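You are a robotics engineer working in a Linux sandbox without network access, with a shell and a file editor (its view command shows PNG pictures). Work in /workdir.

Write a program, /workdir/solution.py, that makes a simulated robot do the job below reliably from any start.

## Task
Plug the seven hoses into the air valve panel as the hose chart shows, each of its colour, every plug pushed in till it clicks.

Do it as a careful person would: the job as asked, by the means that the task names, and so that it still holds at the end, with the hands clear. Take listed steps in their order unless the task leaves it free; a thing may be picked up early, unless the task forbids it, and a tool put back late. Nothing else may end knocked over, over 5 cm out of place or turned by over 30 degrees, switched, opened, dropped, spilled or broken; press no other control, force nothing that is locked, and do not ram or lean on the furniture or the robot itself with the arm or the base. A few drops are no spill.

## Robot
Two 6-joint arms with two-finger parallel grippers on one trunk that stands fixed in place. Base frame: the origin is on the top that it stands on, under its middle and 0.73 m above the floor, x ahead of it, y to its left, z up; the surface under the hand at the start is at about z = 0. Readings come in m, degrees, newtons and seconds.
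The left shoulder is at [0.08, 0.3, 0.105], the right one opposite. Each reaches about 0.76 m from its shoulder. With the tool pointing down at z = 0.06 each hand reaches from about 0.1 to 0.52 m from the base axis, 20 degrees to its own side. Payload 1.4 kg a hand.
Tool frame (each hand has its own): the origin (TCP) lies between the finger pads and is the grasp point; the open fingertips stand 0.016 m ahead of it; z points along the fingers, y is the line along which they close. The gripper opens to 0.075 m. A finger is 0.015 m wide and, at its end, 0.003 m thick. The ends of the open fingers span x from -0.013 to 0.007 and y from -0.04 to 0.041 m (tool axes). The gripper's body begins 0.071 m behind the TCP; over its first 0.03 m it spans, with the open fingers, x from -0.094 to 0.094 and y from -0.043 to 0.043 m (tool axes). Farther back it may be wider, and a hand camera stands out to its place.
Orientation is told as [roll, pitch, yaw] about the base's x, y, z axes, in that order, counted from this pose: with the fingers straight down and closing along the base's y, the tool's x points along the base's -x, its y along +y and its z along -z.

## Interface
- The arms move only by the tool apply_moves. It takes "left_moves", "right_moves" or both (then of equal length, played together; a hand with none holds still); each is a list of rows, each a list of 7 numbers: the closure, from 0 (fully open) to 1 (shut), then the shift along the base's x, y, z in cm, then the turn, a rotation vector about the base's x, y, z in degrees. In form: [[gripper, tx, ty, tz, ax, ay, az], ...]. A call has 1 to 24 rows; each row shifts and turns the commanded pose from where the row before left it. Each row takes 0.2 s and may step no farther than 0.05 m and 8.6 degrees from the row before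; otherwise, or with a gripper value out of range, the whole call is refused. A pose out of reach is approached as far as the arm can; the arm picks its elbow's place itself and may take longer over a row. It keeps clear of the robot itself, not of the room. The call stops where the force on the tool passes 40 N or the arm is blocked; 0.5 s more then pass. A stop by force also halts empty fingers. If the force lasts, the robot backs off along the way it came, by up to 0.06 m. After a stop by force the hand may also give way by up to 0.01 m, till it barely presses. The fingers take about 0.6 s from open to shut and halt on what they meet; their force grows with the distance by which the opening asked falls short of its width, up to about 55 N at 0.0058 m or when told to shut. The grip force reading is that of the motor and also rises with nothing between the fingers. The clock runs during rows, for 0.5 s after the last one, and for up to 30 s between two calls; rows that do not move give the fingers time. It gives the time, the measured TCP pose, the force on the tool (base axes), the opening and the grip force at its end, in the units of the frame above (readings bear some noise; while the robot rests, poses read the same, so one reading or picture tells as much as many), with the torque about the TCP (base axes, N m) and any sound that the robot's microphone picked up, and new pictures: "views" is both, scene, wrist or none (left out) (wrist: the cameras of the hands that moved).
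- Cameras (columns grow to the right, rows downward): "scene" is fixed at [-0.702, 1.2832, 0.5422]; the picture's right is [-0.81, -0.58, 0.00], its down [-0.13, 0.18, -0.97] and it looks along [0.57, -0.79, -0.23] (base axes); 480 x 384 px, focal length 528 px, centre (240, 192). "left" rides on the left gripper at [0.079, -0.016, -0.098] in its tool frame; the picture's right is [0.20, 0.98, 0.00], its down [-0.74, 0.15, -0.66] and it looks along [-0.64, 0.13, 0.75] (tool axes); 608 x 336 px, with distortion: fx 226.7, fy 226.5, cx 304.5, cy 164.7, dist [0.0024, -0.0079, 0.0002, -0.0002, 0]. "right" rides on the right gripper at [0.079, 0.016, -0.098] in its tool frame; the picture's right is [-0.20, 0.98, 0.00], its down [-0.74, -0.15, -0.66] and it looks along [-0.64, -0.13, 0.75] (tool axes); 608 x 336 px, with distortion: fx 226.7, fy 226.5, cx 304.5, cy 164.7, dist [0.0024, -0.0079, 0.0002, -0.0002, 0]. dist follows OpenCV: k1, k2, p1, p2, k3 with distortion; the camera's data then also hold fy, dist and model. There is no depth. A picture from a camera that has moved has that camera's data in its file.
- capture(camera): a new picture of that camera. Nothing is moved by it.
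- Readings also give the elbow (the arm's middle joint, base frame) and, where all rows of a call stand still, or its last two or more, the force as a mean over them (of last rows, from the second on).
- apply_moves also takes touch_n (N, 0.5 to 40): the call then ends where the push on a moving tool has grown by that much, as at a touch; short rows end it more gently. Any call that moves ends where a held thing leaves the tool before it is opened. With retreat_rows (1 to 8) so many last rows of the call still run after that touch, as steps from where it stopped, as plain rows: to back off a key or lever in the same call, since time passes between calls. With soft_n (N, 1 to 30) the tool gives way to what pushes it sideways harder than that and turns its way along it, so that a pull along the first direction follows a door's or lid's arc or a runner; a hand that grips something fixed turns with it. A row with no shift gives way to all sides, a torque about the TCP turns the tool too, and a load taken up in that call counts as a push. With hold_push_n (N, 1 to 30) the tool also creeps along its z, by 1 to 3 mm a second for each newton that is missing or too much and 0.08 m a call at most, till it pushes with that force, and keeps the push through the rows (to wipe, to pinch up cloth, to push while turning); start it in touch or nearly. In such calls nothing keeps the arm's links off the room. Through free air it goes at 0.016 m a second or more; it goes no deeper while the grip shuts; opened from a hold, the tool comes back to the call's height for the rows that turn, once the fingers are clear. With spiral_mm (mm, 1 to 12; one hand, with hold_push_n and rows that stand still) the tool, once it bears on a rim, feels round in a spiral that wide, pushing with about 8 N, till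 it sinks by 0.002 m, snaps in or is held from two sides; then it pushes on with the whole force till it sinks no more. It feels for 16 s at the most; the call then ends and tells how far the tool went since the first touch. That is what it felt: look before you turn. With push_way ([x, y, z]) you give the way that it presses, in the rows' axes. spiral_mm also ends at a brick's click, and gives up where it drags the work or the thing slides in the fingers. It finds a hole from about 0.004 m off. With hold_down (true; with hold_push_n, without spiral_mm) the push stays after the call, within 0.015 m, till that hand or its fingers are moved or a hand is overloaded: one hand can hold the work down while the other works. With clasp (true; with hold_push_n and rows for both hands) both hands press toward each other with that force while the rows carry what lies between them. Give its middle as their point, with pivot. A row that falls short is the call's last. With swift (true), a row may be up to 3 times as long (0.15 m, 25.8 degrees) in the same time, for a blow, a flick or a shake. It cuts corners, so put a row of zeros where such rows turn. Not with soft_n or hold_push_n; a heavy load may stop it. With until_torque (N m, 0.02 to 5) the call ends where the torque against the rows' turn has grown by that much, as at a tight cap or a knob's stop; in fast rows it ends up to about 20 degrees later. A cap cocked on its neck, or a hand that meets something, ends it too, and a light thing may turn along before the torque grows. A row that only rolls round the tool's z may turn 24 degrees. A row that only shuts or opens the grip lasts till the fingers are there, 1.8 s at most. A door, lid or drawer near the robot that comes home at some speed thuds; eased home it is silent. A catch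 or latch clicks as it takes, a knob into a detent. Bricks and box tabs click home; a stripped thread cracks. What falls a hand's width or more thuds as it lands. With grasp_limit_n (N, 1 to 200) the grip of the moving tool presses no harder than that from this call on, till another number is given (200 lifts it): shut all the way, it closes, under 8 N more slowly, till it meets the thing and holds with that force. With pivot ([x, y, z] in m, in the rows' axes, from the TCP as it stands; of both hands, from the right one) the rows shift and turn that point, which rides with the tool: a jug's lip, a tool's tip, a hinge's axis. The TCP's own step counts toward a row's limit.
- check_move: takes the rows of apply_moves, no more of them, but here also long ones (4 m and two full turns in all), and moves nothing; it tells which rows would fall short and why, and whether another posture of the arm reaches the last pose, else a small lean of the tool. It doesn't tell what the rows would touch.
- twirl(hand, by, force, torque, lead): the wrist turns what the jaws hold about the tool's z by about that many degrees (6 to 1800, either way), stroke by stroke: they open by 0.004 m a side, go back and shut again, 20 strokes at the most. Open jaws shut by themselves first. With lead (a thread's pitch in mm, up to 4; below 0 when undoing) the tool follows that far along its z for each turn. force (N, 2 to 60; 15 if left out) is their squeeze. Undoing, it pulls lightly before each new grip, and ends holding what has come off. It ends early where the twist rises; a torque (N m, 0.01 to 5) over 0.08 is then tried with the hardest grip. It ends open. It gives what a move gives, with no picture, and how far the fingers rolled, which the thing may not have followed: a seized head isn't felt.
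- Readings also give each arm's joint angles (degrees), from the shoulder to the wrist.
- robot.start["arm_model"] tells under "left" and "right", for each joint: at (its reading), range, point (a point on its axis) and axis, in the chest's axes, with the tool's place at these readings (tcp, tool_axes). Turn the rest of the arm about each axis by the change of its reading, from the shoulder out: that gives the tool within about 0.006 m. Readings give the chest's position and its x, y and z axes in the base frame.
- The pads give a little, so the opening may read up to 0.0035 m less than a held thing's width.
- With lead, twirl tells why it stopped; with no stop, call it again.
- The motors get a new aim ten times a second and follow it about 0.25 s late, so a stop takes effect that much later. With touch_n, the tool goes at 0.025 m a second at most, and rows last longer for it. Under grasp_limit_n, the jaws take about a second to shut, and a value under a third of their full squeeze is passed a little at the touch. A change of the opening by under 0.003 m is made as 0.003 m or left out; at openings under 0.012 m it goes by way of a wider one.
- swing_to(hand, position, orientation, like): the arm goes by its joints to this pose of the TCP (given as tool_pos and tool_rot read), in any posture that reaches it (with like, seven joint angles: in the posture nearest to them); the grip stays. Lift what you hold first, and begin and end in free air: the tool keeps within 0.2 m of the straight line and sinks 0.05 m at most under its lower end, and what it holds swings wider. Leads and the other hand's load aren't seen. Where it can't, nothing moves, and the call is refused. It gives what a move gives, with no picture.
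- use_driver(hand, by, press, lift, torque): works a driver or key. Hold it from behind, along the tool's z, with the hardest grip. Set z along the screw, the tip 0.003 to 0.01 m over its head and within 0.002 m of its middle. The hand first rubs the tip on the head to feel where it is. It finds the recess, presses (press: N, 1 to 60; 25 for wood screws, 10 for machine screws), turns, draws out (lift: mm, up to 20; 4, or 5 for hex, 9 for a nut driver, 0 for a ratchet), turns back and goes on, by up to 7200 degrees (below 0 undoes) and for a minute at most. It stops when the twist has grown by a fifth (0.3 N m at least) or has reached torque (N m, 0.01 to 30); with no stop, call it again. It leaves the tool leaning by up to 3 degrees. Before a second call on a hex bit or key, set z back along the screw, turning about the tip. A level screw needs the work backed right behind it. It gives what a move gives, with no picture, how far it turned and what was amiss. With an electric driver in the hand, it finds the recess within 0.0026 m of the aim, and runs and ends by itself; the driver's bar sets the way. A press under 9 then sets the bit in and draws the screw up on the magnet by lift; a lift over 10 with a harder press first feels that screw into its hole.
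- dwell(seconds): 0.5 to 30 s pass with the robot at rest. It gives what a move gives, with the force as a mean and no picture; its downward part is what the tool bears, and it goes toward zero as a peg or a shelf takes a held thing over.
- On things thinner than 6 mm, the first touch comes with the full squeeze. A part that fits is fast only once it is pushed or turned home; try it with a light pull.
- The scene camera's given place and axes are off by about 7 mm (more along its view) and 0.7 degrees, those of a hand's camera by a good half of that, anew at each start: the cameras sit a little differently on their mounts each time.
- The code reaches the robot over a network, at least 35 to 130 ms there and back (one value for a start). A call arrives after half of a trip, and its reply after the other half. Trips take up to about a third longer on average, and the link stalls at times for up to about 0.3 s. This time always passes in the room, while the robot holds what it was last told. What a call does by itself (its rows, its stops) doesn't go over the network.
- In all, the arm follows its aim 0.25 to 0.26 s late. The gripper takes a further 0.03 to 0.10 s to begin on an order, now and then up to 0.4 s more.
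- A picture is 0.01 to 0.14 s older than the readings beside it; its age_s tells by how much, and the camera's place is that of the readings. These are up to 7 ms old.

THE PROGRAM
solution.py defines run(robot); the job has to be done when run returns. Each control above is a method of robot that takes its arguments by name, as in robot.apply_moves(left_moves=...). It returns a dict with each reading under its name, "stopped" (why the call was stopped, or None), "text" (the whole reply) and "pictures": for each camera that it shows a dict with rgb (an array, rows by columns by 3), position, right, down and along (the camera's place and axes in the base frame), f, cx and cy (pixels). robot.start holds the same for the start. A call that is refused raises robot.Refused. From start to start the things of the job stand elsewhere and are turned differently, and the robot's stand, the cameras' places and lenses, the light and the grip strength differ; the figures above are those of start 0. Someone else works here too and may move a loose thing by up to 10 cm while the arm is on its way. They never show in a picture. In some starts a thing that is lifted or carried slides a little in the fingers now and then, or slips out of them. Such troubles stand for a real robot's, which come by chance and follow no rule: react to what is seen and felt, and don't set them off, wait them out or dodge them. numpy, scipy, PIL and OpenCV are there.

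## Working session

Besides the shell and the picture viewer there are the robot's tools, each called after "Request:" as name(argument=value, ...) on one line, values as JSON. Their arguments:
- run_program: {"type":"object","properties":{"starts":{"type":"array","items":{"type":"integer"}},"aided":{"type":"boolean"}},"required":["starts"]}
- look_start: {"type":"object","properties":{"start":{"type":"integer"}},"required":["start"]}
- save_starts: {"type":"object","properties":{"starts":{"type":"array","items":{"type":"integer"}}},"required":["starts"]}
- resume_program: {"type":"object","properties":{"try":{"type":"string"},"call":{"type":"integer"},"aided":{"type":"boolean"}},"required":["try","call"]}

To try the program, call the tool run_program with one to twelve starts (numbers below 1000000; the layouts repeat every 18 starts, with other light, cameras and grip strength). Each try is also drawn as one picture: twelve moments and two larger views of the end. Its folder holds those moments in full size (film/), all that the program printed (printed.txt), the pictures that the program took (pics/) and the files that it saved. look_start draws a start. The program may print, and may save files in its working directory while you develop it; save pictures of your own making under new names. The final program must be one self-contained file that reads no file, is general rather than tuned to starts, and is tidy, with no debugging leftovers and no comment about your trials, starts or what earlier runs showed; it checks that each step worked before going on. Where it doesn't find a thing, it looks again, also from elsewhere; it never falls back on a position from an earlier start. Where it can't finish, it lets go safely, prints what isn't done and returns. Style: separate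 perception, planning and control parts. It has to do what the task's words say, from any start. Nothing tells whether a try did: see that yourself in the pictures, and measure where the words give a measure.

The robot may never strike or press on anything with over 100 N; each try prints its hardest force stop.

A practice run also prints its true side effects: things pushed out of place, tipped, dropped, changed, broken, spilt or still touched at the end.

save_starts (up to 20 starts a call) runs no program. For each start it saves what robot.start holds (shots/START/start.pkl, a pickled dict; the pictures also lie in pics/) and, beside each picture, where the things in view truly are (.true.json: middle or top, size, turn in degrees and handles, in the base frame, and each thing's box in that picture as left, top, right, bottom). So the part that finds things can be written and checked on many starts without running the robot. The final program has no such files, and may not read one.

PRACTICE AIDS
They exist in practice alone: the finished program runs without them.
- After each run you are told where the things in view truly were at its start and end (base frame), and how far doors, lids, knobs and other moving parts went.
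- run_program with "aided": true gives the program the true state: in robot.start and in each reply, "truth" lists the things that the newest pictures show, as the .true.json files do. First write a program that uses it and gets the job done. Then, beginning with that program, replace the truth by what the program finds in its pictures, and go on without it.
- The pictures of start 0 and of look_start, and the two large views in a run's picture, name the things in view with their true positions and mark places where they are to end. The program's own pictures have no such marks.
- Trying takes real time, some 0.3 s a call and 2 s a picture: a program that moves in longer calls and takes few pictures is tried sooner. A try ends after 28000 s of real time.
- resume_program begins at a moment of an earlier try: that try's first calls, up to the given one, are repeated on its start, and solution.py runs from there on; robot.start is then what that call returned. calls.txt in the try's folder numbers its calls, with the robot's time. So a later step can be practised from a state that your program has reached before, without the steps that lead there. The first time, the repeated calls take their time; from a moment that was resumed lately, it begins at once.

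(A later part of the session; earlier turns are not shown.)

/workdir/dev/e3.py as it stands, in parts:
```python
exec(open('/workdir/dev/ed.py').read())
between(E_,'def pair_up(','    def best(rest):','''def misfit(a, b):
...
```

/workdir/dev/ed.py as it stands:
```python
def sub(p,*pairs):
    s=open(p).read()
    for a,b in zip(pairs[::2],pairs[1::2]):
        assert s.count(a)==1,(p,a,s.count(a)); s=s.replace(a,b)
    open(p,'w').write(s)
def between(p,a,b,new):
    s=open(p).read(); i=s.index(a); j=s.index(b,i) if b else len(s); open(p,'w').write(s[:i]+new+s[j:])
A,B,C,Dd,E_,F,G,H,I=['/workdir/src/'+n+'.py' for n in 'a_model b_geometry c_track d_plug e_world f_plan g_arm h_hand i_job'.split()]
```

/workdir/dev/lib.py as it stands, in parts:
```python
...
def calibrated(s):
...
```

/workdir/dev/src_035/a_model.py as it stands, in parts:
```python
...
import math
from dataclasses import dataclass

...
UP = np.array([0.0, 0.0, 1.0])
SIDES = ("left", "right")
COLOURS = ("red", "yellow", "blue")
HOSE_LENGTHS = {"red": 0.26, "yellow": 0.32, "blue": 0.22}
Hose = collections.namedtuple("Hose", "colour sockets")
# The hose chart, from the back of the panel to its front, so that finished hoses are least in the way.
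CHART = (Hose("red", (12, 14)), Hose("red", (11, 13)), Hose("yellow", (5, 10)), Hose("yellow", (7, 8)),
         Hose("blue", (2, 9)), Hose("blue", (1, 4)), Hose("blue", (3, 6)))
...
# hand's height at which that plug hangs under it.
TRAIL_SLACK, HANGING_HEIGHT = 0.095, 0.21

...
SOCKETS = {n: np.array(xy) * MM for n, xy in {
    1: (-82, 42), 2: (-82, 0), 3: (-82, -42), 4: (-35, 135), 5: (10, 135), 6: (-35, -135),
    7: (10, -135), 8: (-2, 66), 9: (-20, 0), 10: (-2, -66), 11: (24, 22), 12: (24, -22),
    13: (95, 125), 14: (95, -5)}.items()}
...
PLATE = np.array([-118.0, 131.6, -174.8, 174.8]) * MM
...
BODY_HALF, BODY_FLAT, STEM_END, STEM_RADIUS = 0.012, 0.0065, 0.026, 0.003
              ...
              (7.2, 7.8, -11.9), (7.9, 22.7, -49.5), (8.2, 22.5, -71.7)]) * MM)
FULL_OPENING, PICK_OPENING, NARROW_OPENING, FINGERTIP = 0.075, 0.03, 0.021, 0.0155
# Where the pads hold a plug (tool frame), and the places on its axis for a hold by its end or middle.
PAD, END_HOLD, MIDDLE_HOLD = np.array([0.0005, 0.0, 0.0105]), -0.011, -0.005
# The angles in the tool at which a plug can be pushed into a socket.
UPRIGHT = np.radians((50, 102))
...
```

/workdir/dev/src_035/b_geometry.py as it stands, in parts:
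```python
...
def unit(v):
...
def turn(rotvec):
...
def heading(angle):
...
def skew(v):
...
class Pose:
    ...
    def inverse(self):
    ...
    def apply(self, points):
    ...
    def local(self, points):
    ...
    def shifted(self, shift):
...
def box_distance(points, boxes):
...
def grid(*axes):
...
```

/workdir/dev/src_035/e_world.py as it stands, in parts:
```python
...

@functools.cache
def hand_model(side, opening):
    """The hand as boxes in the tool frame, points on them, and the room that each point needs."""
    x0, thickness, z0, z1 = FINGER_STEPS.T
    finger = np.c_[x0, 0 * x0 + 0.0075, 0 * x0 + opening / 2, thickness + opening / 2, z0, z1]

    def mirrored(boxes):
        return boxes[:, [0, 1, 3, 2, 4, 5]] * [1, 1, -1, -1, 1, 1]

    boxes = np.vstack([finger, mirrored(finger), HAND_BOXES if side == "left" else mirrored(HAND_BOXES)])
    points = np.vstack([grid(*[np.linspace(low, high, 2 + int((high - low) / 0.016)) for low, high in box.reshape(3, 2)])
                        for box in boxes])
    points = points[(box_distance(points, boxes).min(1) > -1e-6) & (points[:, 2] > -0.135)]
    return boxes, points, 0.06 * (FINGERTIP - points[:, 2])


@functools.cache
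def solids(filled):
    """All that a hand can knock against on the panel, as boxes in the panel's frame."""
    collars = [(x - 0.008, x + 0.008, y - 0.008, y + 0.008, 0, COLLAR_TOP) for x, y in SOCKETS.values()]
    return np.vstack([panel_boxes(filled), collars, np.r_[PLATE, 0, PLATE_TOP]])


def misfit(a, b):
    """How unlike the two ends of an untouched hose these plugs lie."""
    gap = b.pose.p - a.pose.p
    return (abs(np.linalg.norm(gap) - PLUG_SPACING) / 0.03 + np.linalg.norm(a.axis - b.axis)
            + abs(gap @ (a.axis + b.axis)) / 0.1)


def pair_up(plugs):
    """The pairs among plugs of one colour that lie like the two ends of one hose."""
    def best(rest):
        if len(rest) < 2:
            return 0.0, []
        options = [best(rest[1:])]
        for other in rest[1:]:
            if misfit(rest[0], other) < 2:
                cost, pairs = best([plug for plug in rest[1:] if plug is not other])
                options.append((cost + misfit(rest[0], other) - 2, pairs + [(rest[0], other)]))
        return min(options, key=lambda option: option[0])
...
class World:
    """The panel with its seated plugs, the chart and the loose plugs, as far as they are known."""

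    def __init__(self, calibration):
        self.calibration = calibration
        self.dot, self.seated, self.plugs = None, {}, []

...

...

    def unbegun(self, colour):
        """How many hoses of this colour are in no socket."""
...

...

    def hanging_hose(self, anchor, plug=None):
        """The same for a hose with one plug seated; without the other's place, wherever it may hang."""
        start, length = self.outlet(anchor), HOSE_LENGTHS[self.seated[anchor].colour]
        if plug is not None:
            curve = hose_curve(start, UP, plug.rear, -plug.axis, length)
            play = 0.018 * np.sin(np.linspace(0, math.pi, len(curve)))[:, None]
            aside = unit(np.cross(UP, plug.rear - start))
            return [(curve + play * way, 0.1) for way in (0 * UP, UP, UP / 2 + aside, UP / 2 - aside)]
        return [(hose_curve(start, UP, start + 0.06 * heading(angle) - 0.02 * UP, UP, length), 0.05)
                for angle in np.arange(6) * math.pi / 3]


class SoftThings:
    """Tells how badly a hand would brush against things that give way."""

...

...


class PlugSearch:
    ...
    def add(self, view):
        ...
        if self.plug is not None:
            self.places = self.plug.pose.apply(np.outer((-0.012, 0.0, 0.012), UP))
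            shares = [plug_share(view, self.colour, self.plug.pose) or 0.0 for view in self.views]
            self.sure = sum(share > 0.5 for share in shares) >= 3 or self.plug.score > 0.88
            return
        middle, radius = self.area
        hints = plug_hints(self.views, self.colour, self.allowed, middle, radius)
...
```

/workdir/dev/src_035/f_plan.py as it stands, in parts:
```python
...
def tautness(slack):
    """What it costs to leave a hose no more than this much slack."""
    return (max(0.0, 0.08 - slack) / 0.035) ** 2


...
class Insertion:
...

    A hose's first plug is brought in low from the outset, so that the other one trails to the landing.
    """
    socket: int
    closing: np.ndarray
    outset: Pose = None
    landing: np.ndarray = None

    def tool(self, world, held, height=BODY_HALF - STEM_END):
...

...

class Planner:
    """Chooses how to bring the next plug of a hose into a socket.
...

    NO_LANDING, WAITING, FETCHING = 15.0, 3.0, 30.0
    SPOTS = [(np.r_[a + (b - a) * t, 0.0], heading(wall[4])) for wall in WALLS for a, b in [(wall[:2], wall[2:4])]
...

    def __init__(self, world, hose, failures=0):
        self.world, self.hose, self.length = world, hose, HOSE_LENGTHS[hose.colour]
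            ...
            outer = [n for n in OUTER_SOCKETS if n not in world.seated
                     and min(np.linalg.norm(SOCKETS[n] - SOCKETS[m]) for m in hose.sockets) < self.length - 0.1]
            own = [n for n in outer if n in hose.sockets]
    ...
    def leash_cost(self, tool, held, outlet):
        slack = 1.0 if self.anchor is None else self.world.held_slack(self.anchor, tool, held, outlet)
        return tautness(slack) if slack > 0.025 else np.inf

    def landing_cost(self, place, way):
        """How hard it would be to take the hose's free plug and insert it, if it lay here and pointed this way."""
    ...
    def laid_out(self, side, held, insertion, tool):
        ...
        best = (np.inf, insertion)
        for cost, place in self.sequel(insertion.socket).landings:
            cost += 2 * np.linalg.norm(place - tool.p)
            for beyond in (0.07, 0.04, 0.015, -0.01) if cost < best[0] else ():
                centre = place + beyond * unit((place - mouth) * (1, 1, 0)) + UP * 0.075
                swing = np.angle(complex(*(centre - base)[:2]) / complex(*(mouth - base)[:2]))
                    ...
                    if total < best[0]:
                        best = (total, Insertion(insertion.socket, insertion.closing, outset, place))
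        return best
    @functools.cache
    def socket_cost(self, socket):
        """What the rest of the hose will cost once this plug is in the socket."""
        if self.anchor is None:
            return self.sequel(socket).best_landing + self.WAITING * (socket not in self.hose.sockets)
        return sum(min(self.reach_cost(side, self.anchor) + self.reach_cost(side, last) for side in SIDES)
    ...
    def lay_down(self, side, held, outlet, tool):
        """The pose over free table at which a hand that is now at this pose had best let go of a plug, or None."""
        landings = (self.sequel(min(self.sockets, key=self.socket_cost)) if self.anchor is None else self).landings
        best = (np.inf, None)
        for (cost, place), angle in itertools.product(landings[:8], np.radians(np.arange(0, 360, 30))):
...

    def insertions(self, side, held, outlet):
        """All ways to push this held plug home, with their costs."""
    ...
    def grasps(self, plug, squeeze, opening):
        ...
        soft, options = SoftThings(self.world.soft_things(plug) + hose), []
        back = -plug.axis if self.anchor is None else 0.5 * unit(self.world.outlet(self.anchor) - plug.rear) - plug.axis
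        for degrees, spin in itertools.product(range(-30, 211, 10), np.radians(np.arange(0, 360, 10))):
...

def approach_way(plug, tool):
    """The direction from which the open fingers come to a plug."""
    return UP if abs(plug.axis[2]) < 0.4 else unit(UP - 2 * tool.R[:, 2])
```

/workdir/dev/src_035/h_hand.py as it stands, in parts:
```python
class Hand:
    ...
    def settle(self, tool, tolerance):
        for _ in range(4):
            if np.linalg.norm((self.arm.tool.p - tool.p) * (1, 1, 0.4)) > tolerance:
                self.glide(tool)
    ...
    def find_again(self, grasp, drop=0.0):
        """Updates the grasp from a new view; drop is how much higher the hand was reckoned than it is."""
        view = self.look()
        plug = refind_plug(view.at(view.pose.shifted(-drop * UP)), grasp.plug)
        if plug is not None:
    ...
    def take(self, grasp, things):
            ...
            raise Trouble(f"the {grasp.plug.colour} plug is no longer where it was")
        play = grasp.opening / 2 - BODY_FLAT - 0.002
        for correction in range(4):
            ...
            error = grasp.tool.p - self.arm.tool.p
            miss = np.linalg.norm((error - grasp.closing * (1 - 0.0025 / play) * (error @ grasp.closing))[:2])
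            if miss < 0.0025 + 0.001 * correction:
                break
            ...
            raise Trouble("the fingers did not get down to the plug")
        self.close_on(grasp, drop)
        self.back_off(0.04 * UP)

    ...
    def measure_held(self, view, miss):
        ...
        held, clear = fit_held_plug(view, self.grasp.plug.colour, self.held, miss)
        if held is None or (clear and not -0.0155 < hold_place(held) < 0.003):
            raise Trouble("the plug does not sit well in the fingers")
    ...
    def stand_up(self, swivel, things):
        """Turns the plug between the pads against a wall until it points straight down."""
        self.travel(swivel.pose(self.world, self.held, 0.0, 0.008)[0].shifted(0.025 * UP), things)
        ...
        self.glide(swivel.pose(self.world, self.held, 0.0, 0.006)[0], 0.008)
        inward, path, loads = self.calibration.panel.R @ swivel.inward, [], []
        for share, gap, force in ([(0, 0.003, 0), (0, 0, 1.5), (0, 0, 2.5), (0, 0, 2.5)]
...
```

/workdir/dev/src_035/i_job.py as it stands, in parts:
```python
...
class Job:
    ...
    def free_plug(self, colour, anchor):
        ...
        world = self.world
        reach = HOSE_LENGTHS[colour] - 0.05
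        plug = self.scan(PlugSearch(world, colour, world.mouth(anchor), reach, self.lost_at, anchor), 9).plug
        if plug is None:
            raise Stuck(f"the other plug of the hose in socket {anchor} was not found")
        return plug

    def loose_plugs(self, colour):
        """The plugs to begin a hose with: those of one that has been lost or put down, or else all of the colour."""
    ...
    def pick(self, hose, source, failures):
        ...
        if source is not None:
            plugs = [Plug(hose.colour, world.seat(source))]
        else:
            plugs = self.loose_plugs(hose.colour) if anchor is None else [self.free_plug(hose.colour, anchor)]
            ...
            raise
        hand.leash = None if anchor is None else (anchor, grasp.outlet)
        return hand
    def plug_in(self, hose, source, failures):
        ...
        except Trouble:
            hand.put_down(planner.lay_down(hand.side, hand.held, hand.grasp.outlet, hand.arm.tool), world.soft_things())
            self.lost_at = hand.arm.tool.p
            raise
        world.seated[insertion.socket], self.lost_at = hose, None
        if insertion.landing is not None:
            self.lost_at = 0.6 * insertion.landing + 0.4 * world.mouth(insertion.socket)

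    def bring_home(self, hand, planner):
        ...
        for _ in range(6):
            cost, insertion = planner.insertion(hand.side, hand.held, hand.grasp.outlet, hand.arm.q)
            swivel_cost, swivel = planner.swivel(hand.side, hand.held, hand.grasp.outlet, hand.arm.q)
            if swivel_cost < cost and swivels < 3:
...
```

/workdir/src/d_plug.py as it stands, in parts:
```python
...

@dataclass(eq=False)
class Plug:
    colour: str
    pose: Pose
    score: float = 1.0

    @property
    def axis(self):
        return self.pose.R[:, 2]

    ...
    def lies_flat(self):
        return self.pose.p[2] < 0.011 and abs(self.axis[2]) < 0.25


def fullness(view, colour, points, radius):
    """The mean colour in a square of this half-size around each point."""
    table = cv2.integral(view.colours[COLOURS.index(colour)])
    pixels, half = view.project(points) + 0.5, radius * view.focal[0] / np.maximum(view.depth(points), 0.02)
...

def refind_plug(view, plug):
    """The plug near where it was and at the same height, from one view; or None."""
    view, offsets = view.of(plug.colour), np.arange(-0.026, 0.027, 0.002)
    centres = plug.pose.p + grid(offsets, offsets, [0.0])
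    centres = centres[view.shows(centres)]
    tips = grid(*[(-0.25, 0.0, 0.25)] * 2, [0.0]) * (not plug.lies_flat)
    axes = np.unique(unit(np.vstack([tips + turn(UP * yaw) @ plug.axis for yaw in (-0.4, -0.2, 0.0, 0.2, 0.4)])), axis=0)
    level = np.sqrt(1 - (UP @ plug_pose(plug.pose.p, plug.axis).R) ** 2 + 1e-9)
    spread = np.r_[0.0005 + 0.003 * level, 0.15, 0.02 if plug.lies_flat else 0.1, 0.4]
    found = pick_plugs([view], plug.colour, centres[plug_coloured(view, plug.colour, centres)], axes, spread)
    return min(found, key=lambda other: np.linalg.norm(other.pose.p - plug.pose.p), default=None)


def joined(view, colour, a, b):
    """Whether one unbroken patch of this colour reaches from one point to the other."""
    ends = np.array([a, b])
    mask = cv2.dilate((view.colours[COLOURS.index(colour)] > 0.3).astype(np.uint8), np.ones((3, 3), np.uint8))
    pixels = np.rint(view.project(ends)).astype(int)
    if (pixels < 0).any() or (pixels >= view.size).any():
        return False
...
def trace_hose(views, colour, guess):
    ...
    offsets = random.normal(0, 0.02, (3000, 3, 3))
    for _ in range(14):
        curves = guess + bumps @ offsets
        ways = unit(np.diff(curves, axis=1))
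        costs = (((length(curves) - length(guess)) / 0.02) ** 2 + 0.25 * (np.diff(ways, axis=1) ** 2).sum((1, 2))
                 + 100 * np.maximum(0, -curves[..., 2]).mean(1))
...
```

```bash
cd /workdir; cat > /tmp/e2.py <<'E'
exec(open('/workdir/dev/ed.py').read())
sub(A,'''HOSE_LENGTHS = {"red": 0.26, "yellow": 0.32, "blue": 0.22}
''','''HOSE_LENGTHS = {"red": 0.27, "yellow": 0.33, "blue": 0.23}
# A hose curls to a U. With one plug seated, a long one lets the other lie where it is dragged, up to about
# these angles from the way that it curls; a short one stands up and sets it on end at this distance.
CURL_PLAY, SHORT_HOSE, HANGING_SPAN = {"red": 1.1, "yellow": 1.5, "blue": 0.4}, 0.25, 0.06
''','TRAIL_SLACK, HANGING_HEIGHT = 0.095, 0.21','TRAIL_SLACK, HANGING_HEIGHT = 0.105, 0.21',
'''FULL_OPENING, PICK_OPENING, NARROW_OPENING, FINGERTIP = 0.075, 0.03, 0.021, 0.0155
# Where the pads hold a plug (tool frame), and the places on its axis for a hold by its end or middle.
PAD, END_HOLD, MIDDLE_HOLD = np.array([0.0005, 0.0, 0.0105]), -0.011, -0.005
''','''FULL_OPENING, WIDE_OPENING, PICK_OPENING, NARROW_OPENING, SNUG_OPENING = 0.075, 0.044, 0.03, 0.021, 0.017
# The fingers' ends and where the pads hold a plug (tool frame); the places on its axis for a flat and a steep one.
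FINGERTIP, PAD, END_HOLD, STEEP_HOLD = 0.0155, np.array([0.0005, 0.0, 0.0105]), -0.011, -0.0075
''')
sub(Dd,'''class Plug:
    colour: str
    pose: Pose
    score: float = 1.0
''','''class Plug:
    """A plug as it was seen; where known, with the way that its hose curls and with points along that."""
    colour: str
    pose: Pose
    score: float = 1.0
    curl: np.ndarray = None
    hose: np.ndarray = None
''','''        return self.pose.p[2] < 0.011 and abs(self.axis[2]) < 0.25
''','''        return self.pose.p[2] < 0.011 and abs(self.axis[2]) < 0.25

    @property
    def is_steep(self):
        return abs(self.axis[2]) > 0.4
''')
between(Dd,'def refind_plug','def joined','''def refind_plug(view, plug):
    """The plug near where it was and at about the same height, from one view; or None."""
    view, offsets = view.of(plug.colour), np.arange(-0.026, 0.027, 0.002)
    normal = UP if plug.lies_flat else (view.pose.p - plug.pose.p) * (1, 1, 11)
    centres = Pose(plug.pose.p, plug_pose(plug.pose.p, normal).R).apply(grid(offsets, offsets, [0.0]))
    centres = centres[view.shows(centres)]
    centres = centres[plug_coloured(view, plug.colour, centres)]
    level = np.sqrt(1 - (UP @ plug_pose(plug.pose.p, plug.axis).R) ** 2 + 1e-9)
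    spread = np.r_[(0.0005 if plug.lies_flat else 0.001) + 0.003 * level, 0.15, 0.02 if plug.lies_flat else 0.1, 0.4]
    tips = grid(*[(-0.25, 0.0, 0.25)] * 2, [0.0]) * (not plug.lies_flat)
    turned = np.vstack([tips + turn(UP * yaw) @ plug.axis for yaw in (-0.4, -0.2, 0.0, 0.2, 0.4)])
    for axes, least in [(plug.axis[None], 0.8)] * (not plug.lies_flat) + [(np.unique(unit(turned), axis=0), 0.0)]:
        found = [other for other in pick_plugs([view], plug.colour, centres, axes, spread) if other.score > least]
        if found:
            return min(found, key=lambda other: np.linalg.norm(other.pose.p - plug.pose.p))
    return None


''')
sub(Dd,'centres = Pose(plug.pose.p, plug_pose(plug.pose.p, normal).R).apply(','centres = plug_pose(plug.pose.p, normal).apply(',
 'length(guess)) / 0.02) ** 2','length(guess)) / 0.015) ** 2','for _ in range(14):','for _ in range(20):')
sub(E_,'self.dot, self.seated, self.plugs = None, {}, []','self.dot, self.seated, self.curls, self.plugs = None, {}, {}, []',
'''"""The panel with its seated plugs, the chart and the loose plugs, as far as they are known."""''',
'''"""The panel with its seated plugs and the ways that their hoses curl, the chart and the loose plugs."""''',
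'''    def unbegun(self, colour):''','''    def curl(self, plug):
        """The direction in which this plug's hose bends by itself, or None."""
        partner = self.partner(plug)
        return plug.curl if partner is None else unit(partner.pose.p - plug.pose.p)

    def unbegun(self, colour):''')
between(E_,'    def hanging_hose','class SoftThings','''    def hanging_hose(self, anchor, plug=None):
        """The same for a hose with one plug seated; without the other one, wherever it may hang."""
        if plug is not None:
            return [(plug.hose, 1.2)]
        start, length = self.outlet(anchor), HOSE_LENGTHS[self.seated[anchor].colour]
        return [(hose_curve(start, UP, start + HANGING_SPAN * heading(angle) - 0.02 * UP, UP, length),
                 0.25 if length < SHORT_HOSE else 0.05) for angle in np.arange(6) * math.pi / 3]


''')
sub(E_,'''            self.places = self.plug.pose.apply(np.outer((-0.012, 0.0, 0.012), UP))
''','''            self.places = self.plug.pose.apply(np.outer((-0.012, 0.0, 0.012), UP))
            if self.anchor is not None:
                self.plug.hose = trace_hose(self.views, self.colour, hose_curve(
                    self.world.outlet(self.anchor), UP, self.plug.rear, -self.plug.axis, HOSE_LENGTHS[self.colour]))
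''')
sub(F,'max(0.0, 0.08 - slack)','max(0.0, 0.09 - slack)','if slack > 0.025 else','if slack > 0.035 else','< self.length - 0.1]','< self.length - 0.11]')
between(F,'@dataclass\nclass Grasp','    @property\n    def tool(self)','''# How a hose leaves a held plug: on which side of the tool's x, and, if known, by how many degrees
# about the plug's axis the way that it curls is turned from the fingers' closing line.
Trail = collections.namedtuple("Trail", "outlet curl")


@dataclass
class Grasp:
    """A way to take a plug: with which hand, along which line, from what opening, and how it then lies in the tool."""
    side: str
    plug: Plug
    closing: np.ndarray
    opening: float
    held: Pose
    trail: Trail

''')
sub(F,'''    A hose's first plug is brought in low from the outset, so that the other one trails to the landing.
    """
    socket: int
    closing: np.ndarray
''','''    A hose's first plug is brought in low from the outset, so that the other one trails to the landing.
    curl is the heading in degrees towards which the hose will then bend.
    """
    socket: int
    closing: np.ndarray
    curl: int = None
''')
between(F,'@dataclass\nclass Swivel','class Planner','''# A place for a plug's tip and the level direction in which the stem points there, in the panel's frame.
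Spot = collections.namedtuple("Spot", "place inward at_wall")


@dataclass
class Swivel:
    """A turn of the plug between the pads until it points down, while a wall or the table's friction holds its tip."""
    spot: Spot
    sense: int
    slope: float
    angle: float

    def push(self, world):
        """The force with which the tip is pressed on."""
        return 2.5 * world.calibration.panel.R @ self.spot.inward if self.spot.at_wall else -4.5 * UP

    def pose(self, world, held, share, gap=0.0):
        """The tool's pose, the plug in the tool and its tip when this share of the turn is done."""
        panel = world.calibration.panel
        inward, slope = panel.R @ self.spot.inward, self.slope + share * (math.pi / 2 - self.slope)
        sin, cos = math.sin(slope), math.cos(slope)
        off = max(STEM_RADIUS * sin, 0.0068 * sin - (STEM_END - BODY_HALF) * cos) * self.spot.at_wall
        tip = panel.apply(self.spot.place) - inward * off + UP * STEM_RADIUS * cos - gap * unit(self.push(world))
        held, axis = swivelled(held, (1 - share) * hold_angle(held) + share * self.angle), inward * cos - UP * sin
        return tool_for(tip - STEM_END * axis, axis, self.sense * skew(UP) @ inward, held), held, tip


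''')
between(F,'    NO_LANDING, WAITING','    def __init__(self, world, hose','''    NO_LANDING, WAITING, FETCHING, WINDING = 15.0, 3.0, 30.0, 8.0
    WALL_SPOTS = [Spot(np.r_[a + (b - a) * t, 0.012], heading(wall[4]), True)
                  for wall in WALLS for a, b in [(wall[:2], wall[2:4])]
                  for t in np.linspace(0, 1, 2 + int(np.linalg.norm(b - a) / 0.025))]

''')
between(F,'    def landing_cost','    @functools.cache\n    def sequel','''    def winding_cost(self, side, start, end, outlet):
        """What it costs if a move between these joint readings winds the hose round the fingers."""
        if self.anchor is None:
            return 0.0
        tools = map(self.world.calibration.kinematics[side].forward, [start] + joint_line(start, end, 12.0))
        angles = [np.angle(complex(*(self.world.mouth(self.anchor) - tool.p)[:2]) / complex(*outlet * tool.R[:2, 0]))
                  for tool in tools]
        return self.WINDING * (abs(np.unwrap(angles)[-1]) > math.pi)

    def crowding(self, place, radius):
        return np.clip(1 - np.linalg.norm(self.soft.points - place, axis=1) / radius, 0, 1) @ self.soft.weights

    def landing_cost(self, place, way):
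        """How hard it would be to take the hose's free plug and insert it, if it came to rest here from this way."""
        edge = box_distance(self.world.calibration.panel.local([place]), np.r_[PLATE, -1, 1][None])[0, 0]
        if edge < 0 or self.world.chart_gap(place[None])[0] < 0.06:
            return np.inf
        if self.length < SHORT_HOSE:
            axis, angles, play, room = -UP, (40,), 0.015, 0.025
        else:
            axis, angles, play, room = unit(way - 0.2 * UP), (170, 150, 10), 0.03, 0.05
        cost = 3 * max(0.0, 1 - edge / room) + self.crowding(place, 0.06) / 4
        for aside in (-play, play):
            centre = place * (1, 1, 0) + aside * np.cross(UP, way) + UP * max(0.01, -STEM_END * axis[2])
            options = [self.NO_LANDING]
            for side, sign, degrees in itertools.product(SIDES, (1, -1), angles):
                tool = tool_for(centre, axis, sign * np.cross(UP, way), holding(math.radians(degrees), END_HOLD))
                taking = self.pose_cost(side, tool, PICK_OPENING, self.soft, 0.005) if tool.R[2, 2] < 0 else np.inf
                if taking < min(options):
                    options.append(taking + self.ending_cost(side, degrees, Trail(1 if degrees > 90 else -1, None)))
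            cost += min(options) / 2
        return cost

    @functools.cached_property
    def free_landings(self):
        """Where the hose's free plug may come to rest: costs and places."""
        mouth, options = self.world.mouth(self.anchor) * (1, 1, 0), []
        seated = np.reshape([self.world.mouth(n) * (1, 1, 0) - mouth
                             for n in self.world.seated if n != self.anchor], (-1, 3))
        spans = [HANGING_SPAN] if self.length < SHORT_HOSE else np.arange(self.length - TRAIL_SLACK, 0.12, -0.045)
        for angle, span in grid(np.radians(np.arange(0, 360, 15)), spans):
            way = heading(angle)
            across = np.linalg.norm(seated - np.outer(np.clip(seated @ way, 0, span), way), axis=1)
            place = mouth + span * way + UP * 0.01
            options.append((self.landing_cost(place, way) + 30 * (spans[0] - span)
                            + np.clip(1.5 - across / 0.03, 0, 1).sum(), place))
        return [option for option in options if option[0] < np.inf]

    @functools.cache
    def landings(self, curl):
        """The same, best first, for a hose that curls towards this heading."""
        def strain(place):
            way = unit((place - self.world.mouth(self.anchor)) * (1, 1, 0))
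            return 0.0 if curl is None else math.acos(np.clip(way @ heading(math.radians(curl)), -1, 1))

        return sorted(((cost + (strain(place) / CURL_PLAY[self.hose.colour]) ** 2, place)
                       for cost, place in self.free_landings), key=lambda option: option[0])

    def best_landing(self, curl):
        return min([self.NO_LANDING] + [cost for cost, _ in self.landings(curl)])

''')
sub(F,'''        for cost, place in self.sequel(insertion.socket).landings:
            cost += 2 * np.linalg.norm(place - tool.p)
''','''        for cost, place in self.sequel(insertion.socket).landings(insertion.curl):
            out = (place - mouth) * (1, 1, 0)
            cost += 2 * np.linalg.norm(place - tool.p)
''','''centre = place + beyond * unit((place - mouth) * (1, 1, 0)) + UP * 0.075''',
'''centre = place + (beyond + max(0.0, 0.125 - np.linalg.norm(out))) * unit(out) + UP * 0.075''',
'Insertion(insertion.socket, insertion.closing, outset, place))','replace(insertion, outset=outset, landing=place))',
'''    def socket_cost(self, socket):
        """What the rest of the hose will cost once this plug is in the socket."""''',
'''    def socket_cost(self, socket, curl=None):
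        """What the rest of the hose will cost once this plug is in the socket and curls towards this heading."""''',
'self.sequel(socket).best_landing + self.WAITING','self.sequel(socket).best_landing(curl) + self.WAITING',
'''        landings = (self.sequel(min(self.sockets, key=self.socket_cost)) if self.anchor is None else self).landings
''','''        planner = self.sequel(min(self.sockets, key=self.socket_cost)) if self.anchor is None else self
        landings = planner.landings(self.world.curls.get(self.anchor))
''')
sub(A,'from dataclasses import dataclass','from dataclasses import dataclass, replace')
between(F,'    def insertions(self','def approach_way','''    @functools.cache
    def seatings(self, side, degrees, outlet):
        """The same as seatings_of for a plug that is held by its end at this angle."""
        return self.seatings_of(side, holding(math.radians(degrees), END_HOLD), outlet)

    def seatings_of(self, side, held, outlet):
        """The cost, the socket and the closing line's heading of each pose that pushes this held plug home."""
        options, kinematics = [], self.world.calibration.kinematics[side]
        slant = 6 * max(0.0, abs(hold_angle(held) - math.radians(80)) - math.radians(10))
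        for socket, degrees in itertools.product(self.sockets, range(0, 360, 15)):
            tool = Insertion(socket, heading(math.radians(degrees))).tool(self.world, held)
            if self.world.calibration.margin(side, tool.shifted(0.03 * UP)) < 2:
                continue
            cost = self.pose_cost(side, tool, 0.025, self.soft) + self.leash_cost(tool, held, outlet)
            if cost < np.inf:
                _, at, axes = kinematics.chain(kinematics.inverse(tool))
                levers = np.cross(axes[3:], self.world.mouth(socket) - at[3:])[:, 2]
                options.append((cost + slant + (np.linalg.norm(levers) / 0.07) ** 2, socket, degrees))
        return options

    def insertions(self, seatings, curl):
        """The insertions for these seatings, with costs that include the rest of the hose."""
        for cost, socket, degrees in seatings:
            insertion = Insertion(socket, heading(math.radians(degrees)), None if curl is None else (degrees - curl) % 360)
            yield cost + self.socket_cost(socket, insertion.curl), insertion

    @functools.cache
    def insertion_cost(self, side, degrees, trail):
        if not UPRIGHT[0] < math.radians(degrees) < UPRIGHT[1]:
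            return np.inf
        return min((cost for cost, _ in self.insertions(self.seatings(side, degrees, trail.outlet), trail.curl)),
                   default=np.inf)

    def insertion(self, side, held, trail, q):
        """The best insertion from these joint readings, with its cost."""
        kinematics, best, options = self.world.calibration.kinematics[side], (np.inf, np.inf, None), []
        if not is_upright(held, 0.12):
            return best[1:]
        for cost, insertion in self.insertions(self.seatings_of(side, held, trail.outlet), trail.curl):
            goal = kinematics.inverse(insertion.tool(self.world, held))
            options.append((cost + ((goal[5] - q[5]) / 150) ** 2 + self.winding_cost(side, q, goal, trail.outlet),
                            cost, insertion))
        options.sort(key=lambda option: option[0])
        for socket in self.sockets:
            for total, cost, insertion in [option for option in options if option[2].socket == socket][:3]:
                if self.anchor is None:
                    extra, insertion = self.laid_out(side, held, insertion, kinematics.forward(q))
                    total += min(extra, self.NO_LANDING) - self.sequel(socket).best_landing(insertion.curl)
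                best = min(best, (total, cost, insertion), key=lambda option: option[0])
        return best[1:]

    @functools.cached_property
    def spots(self):
        """Where a plug can be stood upright: at the walls and, on a tethered hose, on the table near its socket."""
        spots, panel = list(self.WALL_SPOTS), self.world.calibration.panel
        around = grid(np.arange(12) * math.pi / 6, (0.35, 0.5), (-0.6, 0.0, 0.6)) if self.anchor is not None else []
        for angle, share, aside in around:
            place = np.r_[SOCKETS[self.anchor], 0.0] + share * self.length * heading(angle)
            if (self.world.gaps(panel.apply([place + 0.02 * UP]))[0] > 0.019
                    and not self.crowding(panel.apply(place), 0.025)):
                spots.append(Spot(place, heading(angle + aside), False))
        return spots

    @functools.cache
    def stance_cost(self, side, spot, sense, slope, degrees, outlet):
        """The cost of standing at a spot with the plug at this slope and at this angle in the tool."""
        swivel = Swivel(self.spots[spot], sense, math.radians(slope), 0.0)
        tool, held, _ = swivel.pose(self.world, holding(math.radians(degrees), END_HOLD), 0.0)
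        if tool.R[2, 2] > -0.5 or self.world.calibration.margin(side, tool.shifted(0.03 * UP)) < 2:
            return np.inf
        return (self.pose_cost(side, tool, 0.013, self.soft) + 0.5 * max(0.0, 0.9 + tool.R[2, 2]) / 0.1
                + 0.5 * self.leash_cost(tool, held, outlet))

    def swivels(self, side, degrees, trail):
        """All ways to stand a plug upright that lies at this angle in the tool; costs include the insertion."""
        options = []
        for end, (index, spot) in itertools.product((60, 70, 80, 90), enumerate(self.spots)):
            sense, swing = int(np.sign(degrees - end)), abs(degrees - end)
            for slope, cost in (self.WALL_SLOPES if spot.at_wall else self.TABLE_SLOPES).items():
                cost += self.insertion_cost(side, end, trail)
                if swing >= 15 and cost < np.inf and not (spot.at_wall and slope >= 70 and swing >= 45):
                    cost += self.stance_cost(side, index, sense, slope, degrees, trail.outlet)
                    if cost < np.inf:
                        cost += (self.stance_cost(side, index, sense, 90, end, trail.outlet) + self.spot_cost(index)
                                 + 0.02 * max(0, swing + slope - 115) * spot.at_wall)
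                        options.append((cost, Swivel(spot, sense, math.radians(slope), math.radians(end))))
        return [option for option in options if option[0] < np.inf]

    @functools.cache
    def spot_cost(self, spot):
        return 0.6 * self.distance_cost(self.world.calibration.panel.apply(self.spots[spot].place))

    def swivel(self, side, held, trail, q):
        """The best swivel from these joint readings, with its cost."""
        calibration, best = self.world.calibration, (np.inf, np.inf, None)
        degrees = 5 * round(math.degrees(hold_angle(held)) / 5)
        for cost, swivel in sorted(self.swivels(side, degrees, trail), key=lambda option: option[0]):
            start = calibration.kinematics[side].inverse(swivel.pose(self.world, held, 0.0)[0])
            if start is None or cost > best[0]:
                continue
            total = cost + (np.abs(start - q).max() / 150) ** 2 + self.winding_cost(side, q, start, trail.outlet)
            tools = (swivel.pose(self.world, held, share)[0] for share in np.linspace(0, 1, 6))
            if total < best[0] and all(calibration.margin(side, tool) > 1
                                       and self.world.clearance(side, tool, 0.013) > -0.001 for tool in tools):
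                best = (total, cost, swivel)
        return best[1:]

    @functools.cache
    def ending_cost(self, side, degrees, trail):
        direct = self.insertion_cost(side, degrees, trail)
        return min([direct] + [cost for cost, _ in self.swivels(side, degrees, trail)])

    def grasps(self, plug, squeeze, opening):
        """All ways to take the plug, with their costs."""
        hose = [] if self.anchor is None else self.world.hanging_hose(self.anchor, plug)
        soft, curl, options = SoftThings(self.world.soft_things(plug) + hose), self.world.curl(plug), []
        back = -plug.axis if plug.hose is None else plug.hose[-8] - plug.pose.p
        for degrees, spin in itertools.product(range(-30, 211, 10), np.radians(np.arange(0, 360, 10))):
            closing = plug.pose.R @ heading(spin)
            held = holding(math.radians(degrees), STEEP_HOLD if plug.is_steep else END_HOLD)
            tool = tool_for(plug.pose.p, plug.axis, closing, held)
            if tool.R[2, 2] > -0.5:
                continue
            turned = None if curl is None else 15 * round(
                math.degrees(math.atan2(curl @ np.cross(plug.axis, closing), curl @ closing)) / 15)
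            grasp = functools.partial(Grasp, plug=plug, closing=closing, opening=opening, held=held,
                                      trail=Trail(1 if back @ tool.R[:, 0] > 0 else -1, turned))
            lean = (1 + tool.R[2, 2]) * (3 if self.anchor is None or plug.is_steep else 7) + 0.5 * abs(closing[2])
            end_on = 2.5 * math.exp(-((degrees - 131) / 30) ** 2) * (not plug.lies_flat)
            for side in SIDES:
                cost = self.pose_cost(side, tool, opening, soft, squeeze)
                for height in (0.02, 0.045) if cost < np.inf else ():
                    cost += 0.3 * self.pose_cost(side, tool.shifted(height * approach_way(plug, tool)), opening, soft)
                if cost < np.inf:
                    options.append((cost + lean + end_on - 0.7 * (opening == WIDE_OPENING), degrees, grasp(side)))
        return options

    def grasp(self, plugs, active):
        """The best grasp on any of the plugs, with its cost; the active side is preferred.

        At worst it only serves to fetch the plug and to lay it down where it is easier to take.
        """
        best = (np.inf, None)
        usual = (WIDE_OPENING, PICK_OPENING) if self.anchor is not None and plugs[0].is_steep else (PICK_OPENING,)
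        for squeeze, openings in ((0.0055, usual), (0.009, (PICK_OPENING,)), (0.009, (NARROW_OPENING,))):
            options = [(cost + distance + 0.4 * (grasp.side != active), degrees, grasp)
                       for plug in plugs for distance in [self.distance_cost(plug.pose.p)] for opening in openings
                       for cost, degrees, grasp in self.grasps(plug, squeeze, opening)]
            for cost, degrees, grasp in sorted(options, key=lambda option: option[0]):
                if cost < best[0]:
                    rest = min(self.ending_cost(grasp.side, degrees, grasp.trail), self.FETCHING)
                    best = min(best, (cost + rest, grasp), key=lambda option: option[0])
            if best[0] < self.FETCHING:
                break
        return best


''')
sub(F,'''    WALL_SPOTS = [''','''    # The slopes in degrees at which a plug's swivel can begin, with their costs.
    WALL_SLOPES, TABLE_SLOPES = {14: 3.0, 25: 1.0, 40: 1.0, 55: 1.0, 70: 1.0}, {65: 2.0, 78: 0.7, 90: 0.3}
    WALL_SPOTS = [''','return UP if abs(plug.axis[2]) < 0.4 else unit(UP - 2 * tool.R[:, 2])','return unit(UP - 2 * tool.R[:, 2]) if plug.is_steep else UP')
sub(H,'play = grasp.opening / 2 - BODY_FLAT - 0.002','play = min(grasp.opening, PICK_OPENING) / 2 - BODY_FLAT - 0.002',
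'''            miss = np.linalg.norm((error - grasp.closing * (1 - 0.0025 / play) * (error @ grasp.closing))[:2])
''','''            error -= grasp.closing * (1 - 0.0025 / play) * (error @ grasp.closing)
            miss = np.linalg.norm(error * (1, 1, 0.6 * grasp.plug.is_steep))
''','''        self.close_on(grasp, drop)
        self.back_off(0.04 * UP)''','''        if squeeze > 0.002 and abs(grasp.closing[2]) > 0.1:
            self.arm.grip(SNUG_OPENING)
            self.feel_down(self.arm.tool.shifted(-(squeeze + 0.004) * UP))
        self.close_on(grasp, drop)
        self.back_off(0.04 * UP)''','(1, 1, 0.4)) > tolerance','(1, 1, 0.5)) > tolerance',
'"""Turns the plug between the pads against a wall until it points straight down."""','"""Turns the plug between the pads, with its tip held back, until it points straight down."""')
between(H,'        inward, path, loads = self.calibration.panel.R','        view = self.look()\n        if points_back','''        push, path, loads = swivel.push(self.world), [], []
        for share, gap, force in ([(0, 0.003, 0), (0, 0, 0.6), (0, 0, 1), (0, 0, 1)]
                                  + [(share, 0, 1) for share in np.linspace(0, 1, 17)[1:]] + [(1, 0, 1.4)]):
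            tool, held, tip = swivel.pose(self.world, self.held, share, gap)
            path.append(self.joints(tool))
            loads.append(self.arm.load_for(path[-1], tip, push * force))
        self.run(path, loads)
        self.held = held
        self.arm.grip(0.0)
        self.back_off(0.035 * UP - 0.008 * unit(push))
''')
sub(H,'-0.0155 < hold_place(held)','-0.017 < hold_place(held)')
sub(I,'reach = HOSE_LENGTHS[colour] - 0.05','reach = HOSE_LENGTHS[colour] - 0.06',
'''            raise Stuck(f"the other plug of the hose in socket {anchor} was not found")
''','''            raise Stuck(f"the other plug of the hose in socket {anchor} was not found")
        if world.curls.get(anchor) is None:
            world.curls[anchor] = round(np.angle(complex(*(plug.pose.p - world.mouth(anchor))[:2]), deg=True))
''','''            plugs = [Plug(hose.colour, world.seat(source))]
''','''            curl = world.curls.get(source)
            plugs = [Plug(hose.colour, world.seat(source), curl=None if curl is None else heading(math.radians(curl)))]
''','(anchor, grasp.outlet)','(anchor, grasp.trail.outlet)',
'''            hand.put_down(planner.lay_down(hand.side, hand.held, hand.grasp.outlet, hand.arm.tool), world.soft_things())
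''','''            hand.put_down(planner.lay_down(hand.side, hand.held, hand.grasp.trail.outlet, hand.arm.tool),
                          world.soft_things())
''','''        world.seated[insertion.socket], self.lost_at = hose, None
''','''        world.seated[insertion.socket], world.curls[insertion.socket], self.lost_at = hose, insertion.curl, None
''','0.6 * insertion.landing + 0.4 * world.mouth(insertion.socket)','0.75 * insertion.landing + 0.25 * world.mouth(insertion.socket)',
'planner.insertion(hand.side, hand.held, hand.grasp.outlet,','planner.insertion(hand.side, hand.held, hand.grasp.trail,',
'planner.swivel(hand.side, hand.held, hand.grasp.outlet,','planner.swivel(hand.side, hand.held, hand.grasp.trail,')
E
python3 /tmp/e2.py && python3 dev/undef.py; grep -n "MIDDLE_HOLD\|\.outlet\b" src/*.py | grep -v "world.outlet\|self.outlet"; cat dev/t10.py
```

```text
unused globals ['run']
unused methods []
long lines 8 lines 2723
src/f_plan.py:400:        return min((cost for cost, _ in self.insertions(self.seatings(side, degrees, trail.outlet), trail.curl)),
src/f_plan.py:408:        for cost, insertion in self.insertions(self.seatings_of(side, held, trail.outlet), trail.curl):
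src/f_plan.py:410:            options.append((cost + ((goal[5] - q[5]) / 150) ** 2 + self.winding_cost(side, q, goal, trail.outlet),
src/f_plan.py:451:                    cost += self.stance_cost(side, index, sense, slope, degrees, trail.outlet)
src/f_plan.py:453:                        cost += (self.stance_cost(side, index, sense, 90, end, trail.outlet) + self.spot_cost(index)
src/f_plan.py:470:            total = cost + (np.abs(start - q).max() / 150) ** 2 + self.winding_cost(side, q, start, trail.outlet)
src/i_job.py:208:        hand.leash = None if anchor is None else (anchor, grasp.trail.outlet)
src/i_job.py:218:            hand.put_down(planner.lay_down(hand.side, hand.held, hand.grasp.trail.outlet, hand.arm.tool),
exec(open('dev/lib.py').read())
PL=pickle.load(open('dev/plugs.pkl','rb'))
D=math.degrees
def step(w,hose,plugs,sockets,anchor,tag):
    cal=w.calibration; t=time.time(); P=Planner(w,hose)
    cost,g=P.grasp(plugs,None)
    if g is None: print('   ',tag,hose,'NONE',[p.pose.p.round(2) for p in plugs]); return
    o=w.partner(g.plug); w.forget(g.plug,o); P=Planner(w,hose)
    q=cal.joints(g.side,g.tool); c2,sw=P.swivel(g.side,g.held,g.outlet,q); c3,ins=P.insertion(g.side,g.held,g.outlet,q); held=g.held; ws=''
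    if c2<c3:
        tool,held,tip=sw.pose(w,g.held,1.0); c3,ins=P.insertion(g.side,held,g.outlet,cal.joints(g.side,tool))
        ws='| wall %s %.0f>%.0f'%((sw.spot[:2]*1000).round(),D(sw.slope),D(sw.angle))
        if anchor: ws+=' sl %.0f %.0f'%(1000*w.held_slack(anchor,*sw.pose(w,g.held,0)[:2],g.outlet),1000*w.held_slack(anchor,tool,held,g.outlet))
    if ins is None: print('   ',tag,hose,'NOINS'); return
    if V or cost>(6.5 if anchor else 10): print('   ',tag,hose.colour[0],'%.1f'%cost,g.side[0],'phi %.0f'%(D(hold_angle(g.held))),ws,'| ins',ins.socket,'%.1f'%c3,'h %.0f'%(D(math.atan2(ins.closing[1],ins.closing[0]))-90),('land %s'%(None if ins.landing is None else (cal.panel.local(ins.landing)[:2]*1000).round())) if not anchor else 'sl %.0f'%(1000*w.held_slack(anchor,ins.tool(w,held),held,g.outlet)),'%.1fs'%(time.time()-t))
    w.seated[ins.socket]=hose
    return ins
V=sys.argv[1]=='v'
for s in map(int,sys.argv[2:]):
    st,cal,W,T=calibrated(s); w=World(cal)
    dots=[d for v in W for d in find_chart_dots(v,cal.panel)]
    w.dot=np.median(dots,0) if dots else None
    w.plugs=[Plug(c,Pose(p,R)) for c,p,R in PL[s]]
    print('==',s,cal.panel.p,len(dots),w.dot,len(w.plugs),len(w.pairs()))
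    job=Job.__new__(Job); job.world=w
    for hose in CHART:
        ins=step(w,hose,w.loose(hose.colour),0,None,'1')
        if ins is not None and ins.landing is not None:
            way=unit((ins.landing-w.mouth(ins.socket))*(1,1,0))
            step(w,hose,[Plug(hose.colour,plug_pose(ins.landing,way-0.25*UP))],[n for n in hose.sockets if n not in w.seated],ins.socket,'2')
            if ins.socket not in hose.sockets and len(w.ends(hose))==2:
                del w.seated[ins.socket]
                step(w,hose,[Plug(hose.colour,w.seat(ins.socket))],[n for n in hose.sockets if n not in w.seated],w.ends(hose)[0],'3')
        for n in w.ends(hose): del w.seated[n]
        for n in hose.sockets: w.seated[n]=hose
```

```bash
cd /workdir; cat > /tmp/e3.py <<'E'
exec(open('/workdir/dev/ed.py').read())
sub(E_,"            return [(plug.hose, 1.2)]","            return [] if plug.hose is None else [(plug.hose, 1.2)]")
sub(F,"back = -plug.axis if plug.hose is None else plug.hose[-8] - plug.pose.p","back = -plug.axis if self.anchor is None else 0.5 * unit(self.world.outlet(self.anchor) - plug.rear) - plug.axis")
E
python3 /tmp/e3.py
cat > dev/t10.py <<'E'
exec(open('dev/lib.py').read())
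PL=pickle.load(open('dev/plugs.pkl','rb'))
D=math.degrees
def step(w,hose,plugs,anchor,tag):
    cal=w.calibration; t=time.time(); P=Planner(w,hose)
    cost,g=P.grasp(plugs,None)
    if g is None: print('   ',tag,hose,'NONE',[p.pose.p.round(2) for p in plugs]); return
    touch=0 if g.plug.hose is None else SoftThings([(g.plug.hose,1.0)]).cost(g.side,g.tool,g.opening)
    o=w.partner(g.plug); w.forget(g.plug,o); P=Planner(w,hose)
    q=cal.joints(g.side,g.tool); c2,sw=P.swivel(g.side,g.held,g.trail,q); c3,ins=P.insertion(g.side,g.held,g.trail,q); held=g.held; ws=''; ol=g.trail.outlet
    if c2<c3:
        tool,held,tip=sw.pose(w,g.held,1.0); q=cal.joints(g.side,tool); c3,ins=P.insertion(g.side,held,g.trail,q)
        ws='| %s %.0f>%.0f'%('wall' if sw.spot.at_wall else 'table',D(sw.slope),D(sw.angle))
        if anchor: ws+=' sl %.0f %.0f'%(1000*w.held_slack(anchor,*sw.pose(w,g.held,0)[:2],ol),1000*w.held_slack(anchor,tool,held,ol))
    if ins is None: print('   ',tag,hose,'NOINS %.1f'%cost); return
    if V or cost>(9 if anchor else 14):
        land='' if ins.landing is None else 'curl %s land %.0f'%(ins.curl,np.angle(complex(*(ins.landing-w.mouth(ins.socket))[:2]),deg=True)%360)
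        print('   ',tag,hose.colour[0],'%.1f'%cost,g.side[0],'phi %.0f lean %.0f'%(D(hold_angle(g.held)),D(math.acos(-g.tool.R[2,2]))),'o%.0f touch %.1f'%(g.opening*1000,touch) if anchor else '',ws,'| ins',ins.socket,'%.1f'%c3,land if not anchor else 'sl %.0f'%(1000*w.held_slack(anchor,ins.tool(w,held),held,ol)),'WIND' if P.winding_cost(g.side,q,cal.joints(g.side,ins.tool(w,held)),ol) else '','%.0fs'%(time.time()-t))
    w.seated[ins.socket]=hose
    return ins
V=sys.argv[1]=='v'
if sys.argv[0].endswith('t10.py'):
  for s in map(int,sys.argv[3:]):
    st,cal,W,T=calibrated(s); w=World(cal)
    dots=[d for v in W for d in find_chart_dots(v,cal.panel)]
    w.dot=np.median(dots,0) if dots else None
    w.plugs=[Plug(c,Pose(p,R)) for c,p,R in PL[s]]
    print('==',s,cal.panel.p[:2])
    for hose in CHART:
        if hose.colour[0] in sys.argv[2]:
          ins=step(w,hose,w.loose(hose.colour),None,'1')
          if ins is not None and ins.landing is not None:
            way=unit((ins.landing-w.mouth(ins.socket))*(1,1,0))
            p=Plug(hose.colour,plug_pose(ins.landing,way-0.25*UP) if hose.colour!='blue' else plug_pose(ins.landing+0.016*UP,-UP))
            p.hose=hose_curve(w.outlet(ins.socket),UP,p.rear,-p.axis,HOSE_LENGTHS[hose.colour])
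            step(w,hose,[p],ins.socket,'2')
            if ins.socket not in hose.sockets and len(w.ends(hose))==2:
                del w.seated[ins.socket]
                step(w,hose,[Plug(hose.colour,w.seat(ins.socket))],w.ends(hose)[0],'3')
        else:
            pr=[p for p in w.pairs() if p[0].colour==hose.colour]
            if pr: w.forget(*pr[0])
        for n in w.ends(hose): del w.seated[n]
        for n in hose.sockets: w.seated[n]=hose
E
(python3 dev/t10.py v b 1 16 > /tmp/a.txt 2>&1 & python3 dev/t10.py v b 10 13 > /tmp/b.txt 2>&1; wait); cat /tmp/a.txt /tmp/b.txt
```

```text
== 1 [0.37 0.02]
    1 b 6.5 r phi 170 lean 10  | wall 25>80 | ins 2 4.0 curl 180 land 165  4s
    2 b 3.9 l phi 100 lean 10 o44 touch 0.1 | table 90>80 sl 125 126 | ins 9 1.9 sl 98  4s
    1 b 5.9 r phi 170 lean 10  | wall 25>80 | ins 1 2.6 curl 165 land 165  4s
    2 b 2.3 l phi 100 lean 10 o44 touch 0.1 | table 90>80 sl 123 122 | ins 4 2.1 sl 42  3s
    1 b 6.3 l phi 160 lean 21  | wall 25>90 | ins 3 3.2 curl 195 land 195  4s
    2 b 2.3 r phi 100 lean 10 o44 touch 0.1 | table 90>80 sl 123 122 | ins 6 2.1 sl 42  3s
== 16 [0.31 0.27]
    1 b 14.7 l phi 0 lean 5  | wall 25>80 | ins 3 11.9 curl 195 land 195  4s
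    2 b 1.7 l phi 100 lean 10 o44 touch 0.1 | table 90>80 sl 123 122 | ins 2 0.0 sl 105  2s
    3 b 2.2 l phi 80 lean 10 o44 touch 0.0  | ins 9 2.0 sl 123  3s
    1 b 13.4 l phi 0 lean 3  | wall 25>90 | ins 1 10.5 curl 150 land 150  4s
    2 b 4.0 l phi 110 lean 20 o30 touch 0.2 | table 90>80 sl 90 90 | ins 4 0.2 sl 111  2s
    1 b 6.5 l phi 0 lean 5  | wall 25>90 | ins 3 3.6 curl 210 land 210  3s
    2 b 2.1 l phi 100 lean 10 o44 touch 0.1 | table 90>80 sl 92 94 | ins 6 0.2 sl 111  2s
== 10 [ 0.36 -0.28]
    1 b 7.7 r phi 0 lean 4  | wall 25>80 | ins 2 4.7 curl 150 land 150  3s
    2 b 4.5 r phi 100 lean 10 o44 touch 0.2 | table 90>80 sl 123 122 | ins 9 2.0 sl 123  3s
    1 b 6.2 r phi 0 lean 4  | wall 25>90 | ins 1 2.8 curl 165 land 165  3s
    2 b 2.1 r phi 100 lean 10 o44 touch 0.1 | table 90>80 sl 92 94 | ins 4 0.2 sl 111  2s
    1 b 6.5 r phi 0 lean 3  | wall 25>90 | ins 3 3.6 curl 210 land 210  3s
    2 b 3.0 r phi 110 lean 20 o44 touch 0.0 | table 90>80 sl 123 122 | ins 6 0.5 sl 89 WIND 2s
== 13 [0.36 0.22]
    1 b 6.8 l phi 0 lean 2  | wall 25>80 | ins 2 4.0 curl 195 land 195  3s
    2 b 3.9 l phi 100 lean 10 o44 touch 0.1 | table 90>80 sl 125 126 | ins 9 2.0 sl 124  3s
    1 b 7.3 l phi 0 lean 4  | wall 25>90 | ins 1 4.5 curl 195 land 210  3s
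    2 b 2.8 l phi 100 lean 10 o44 touch 0.2 | table 90>80 sl 123 122 | ins 4 0.5 sl 90 WIND 2s
    1 b 5.0 l phi 0 lean 0  | wall 25>80 | ins 3 2.1 curl 180 land 180  3s
    2 b 2.3 l phi 100 lean 10 o44 touch 0.1 | table 90>80 sl 90 90 | ins 6 0.3 sl 85  3s
```

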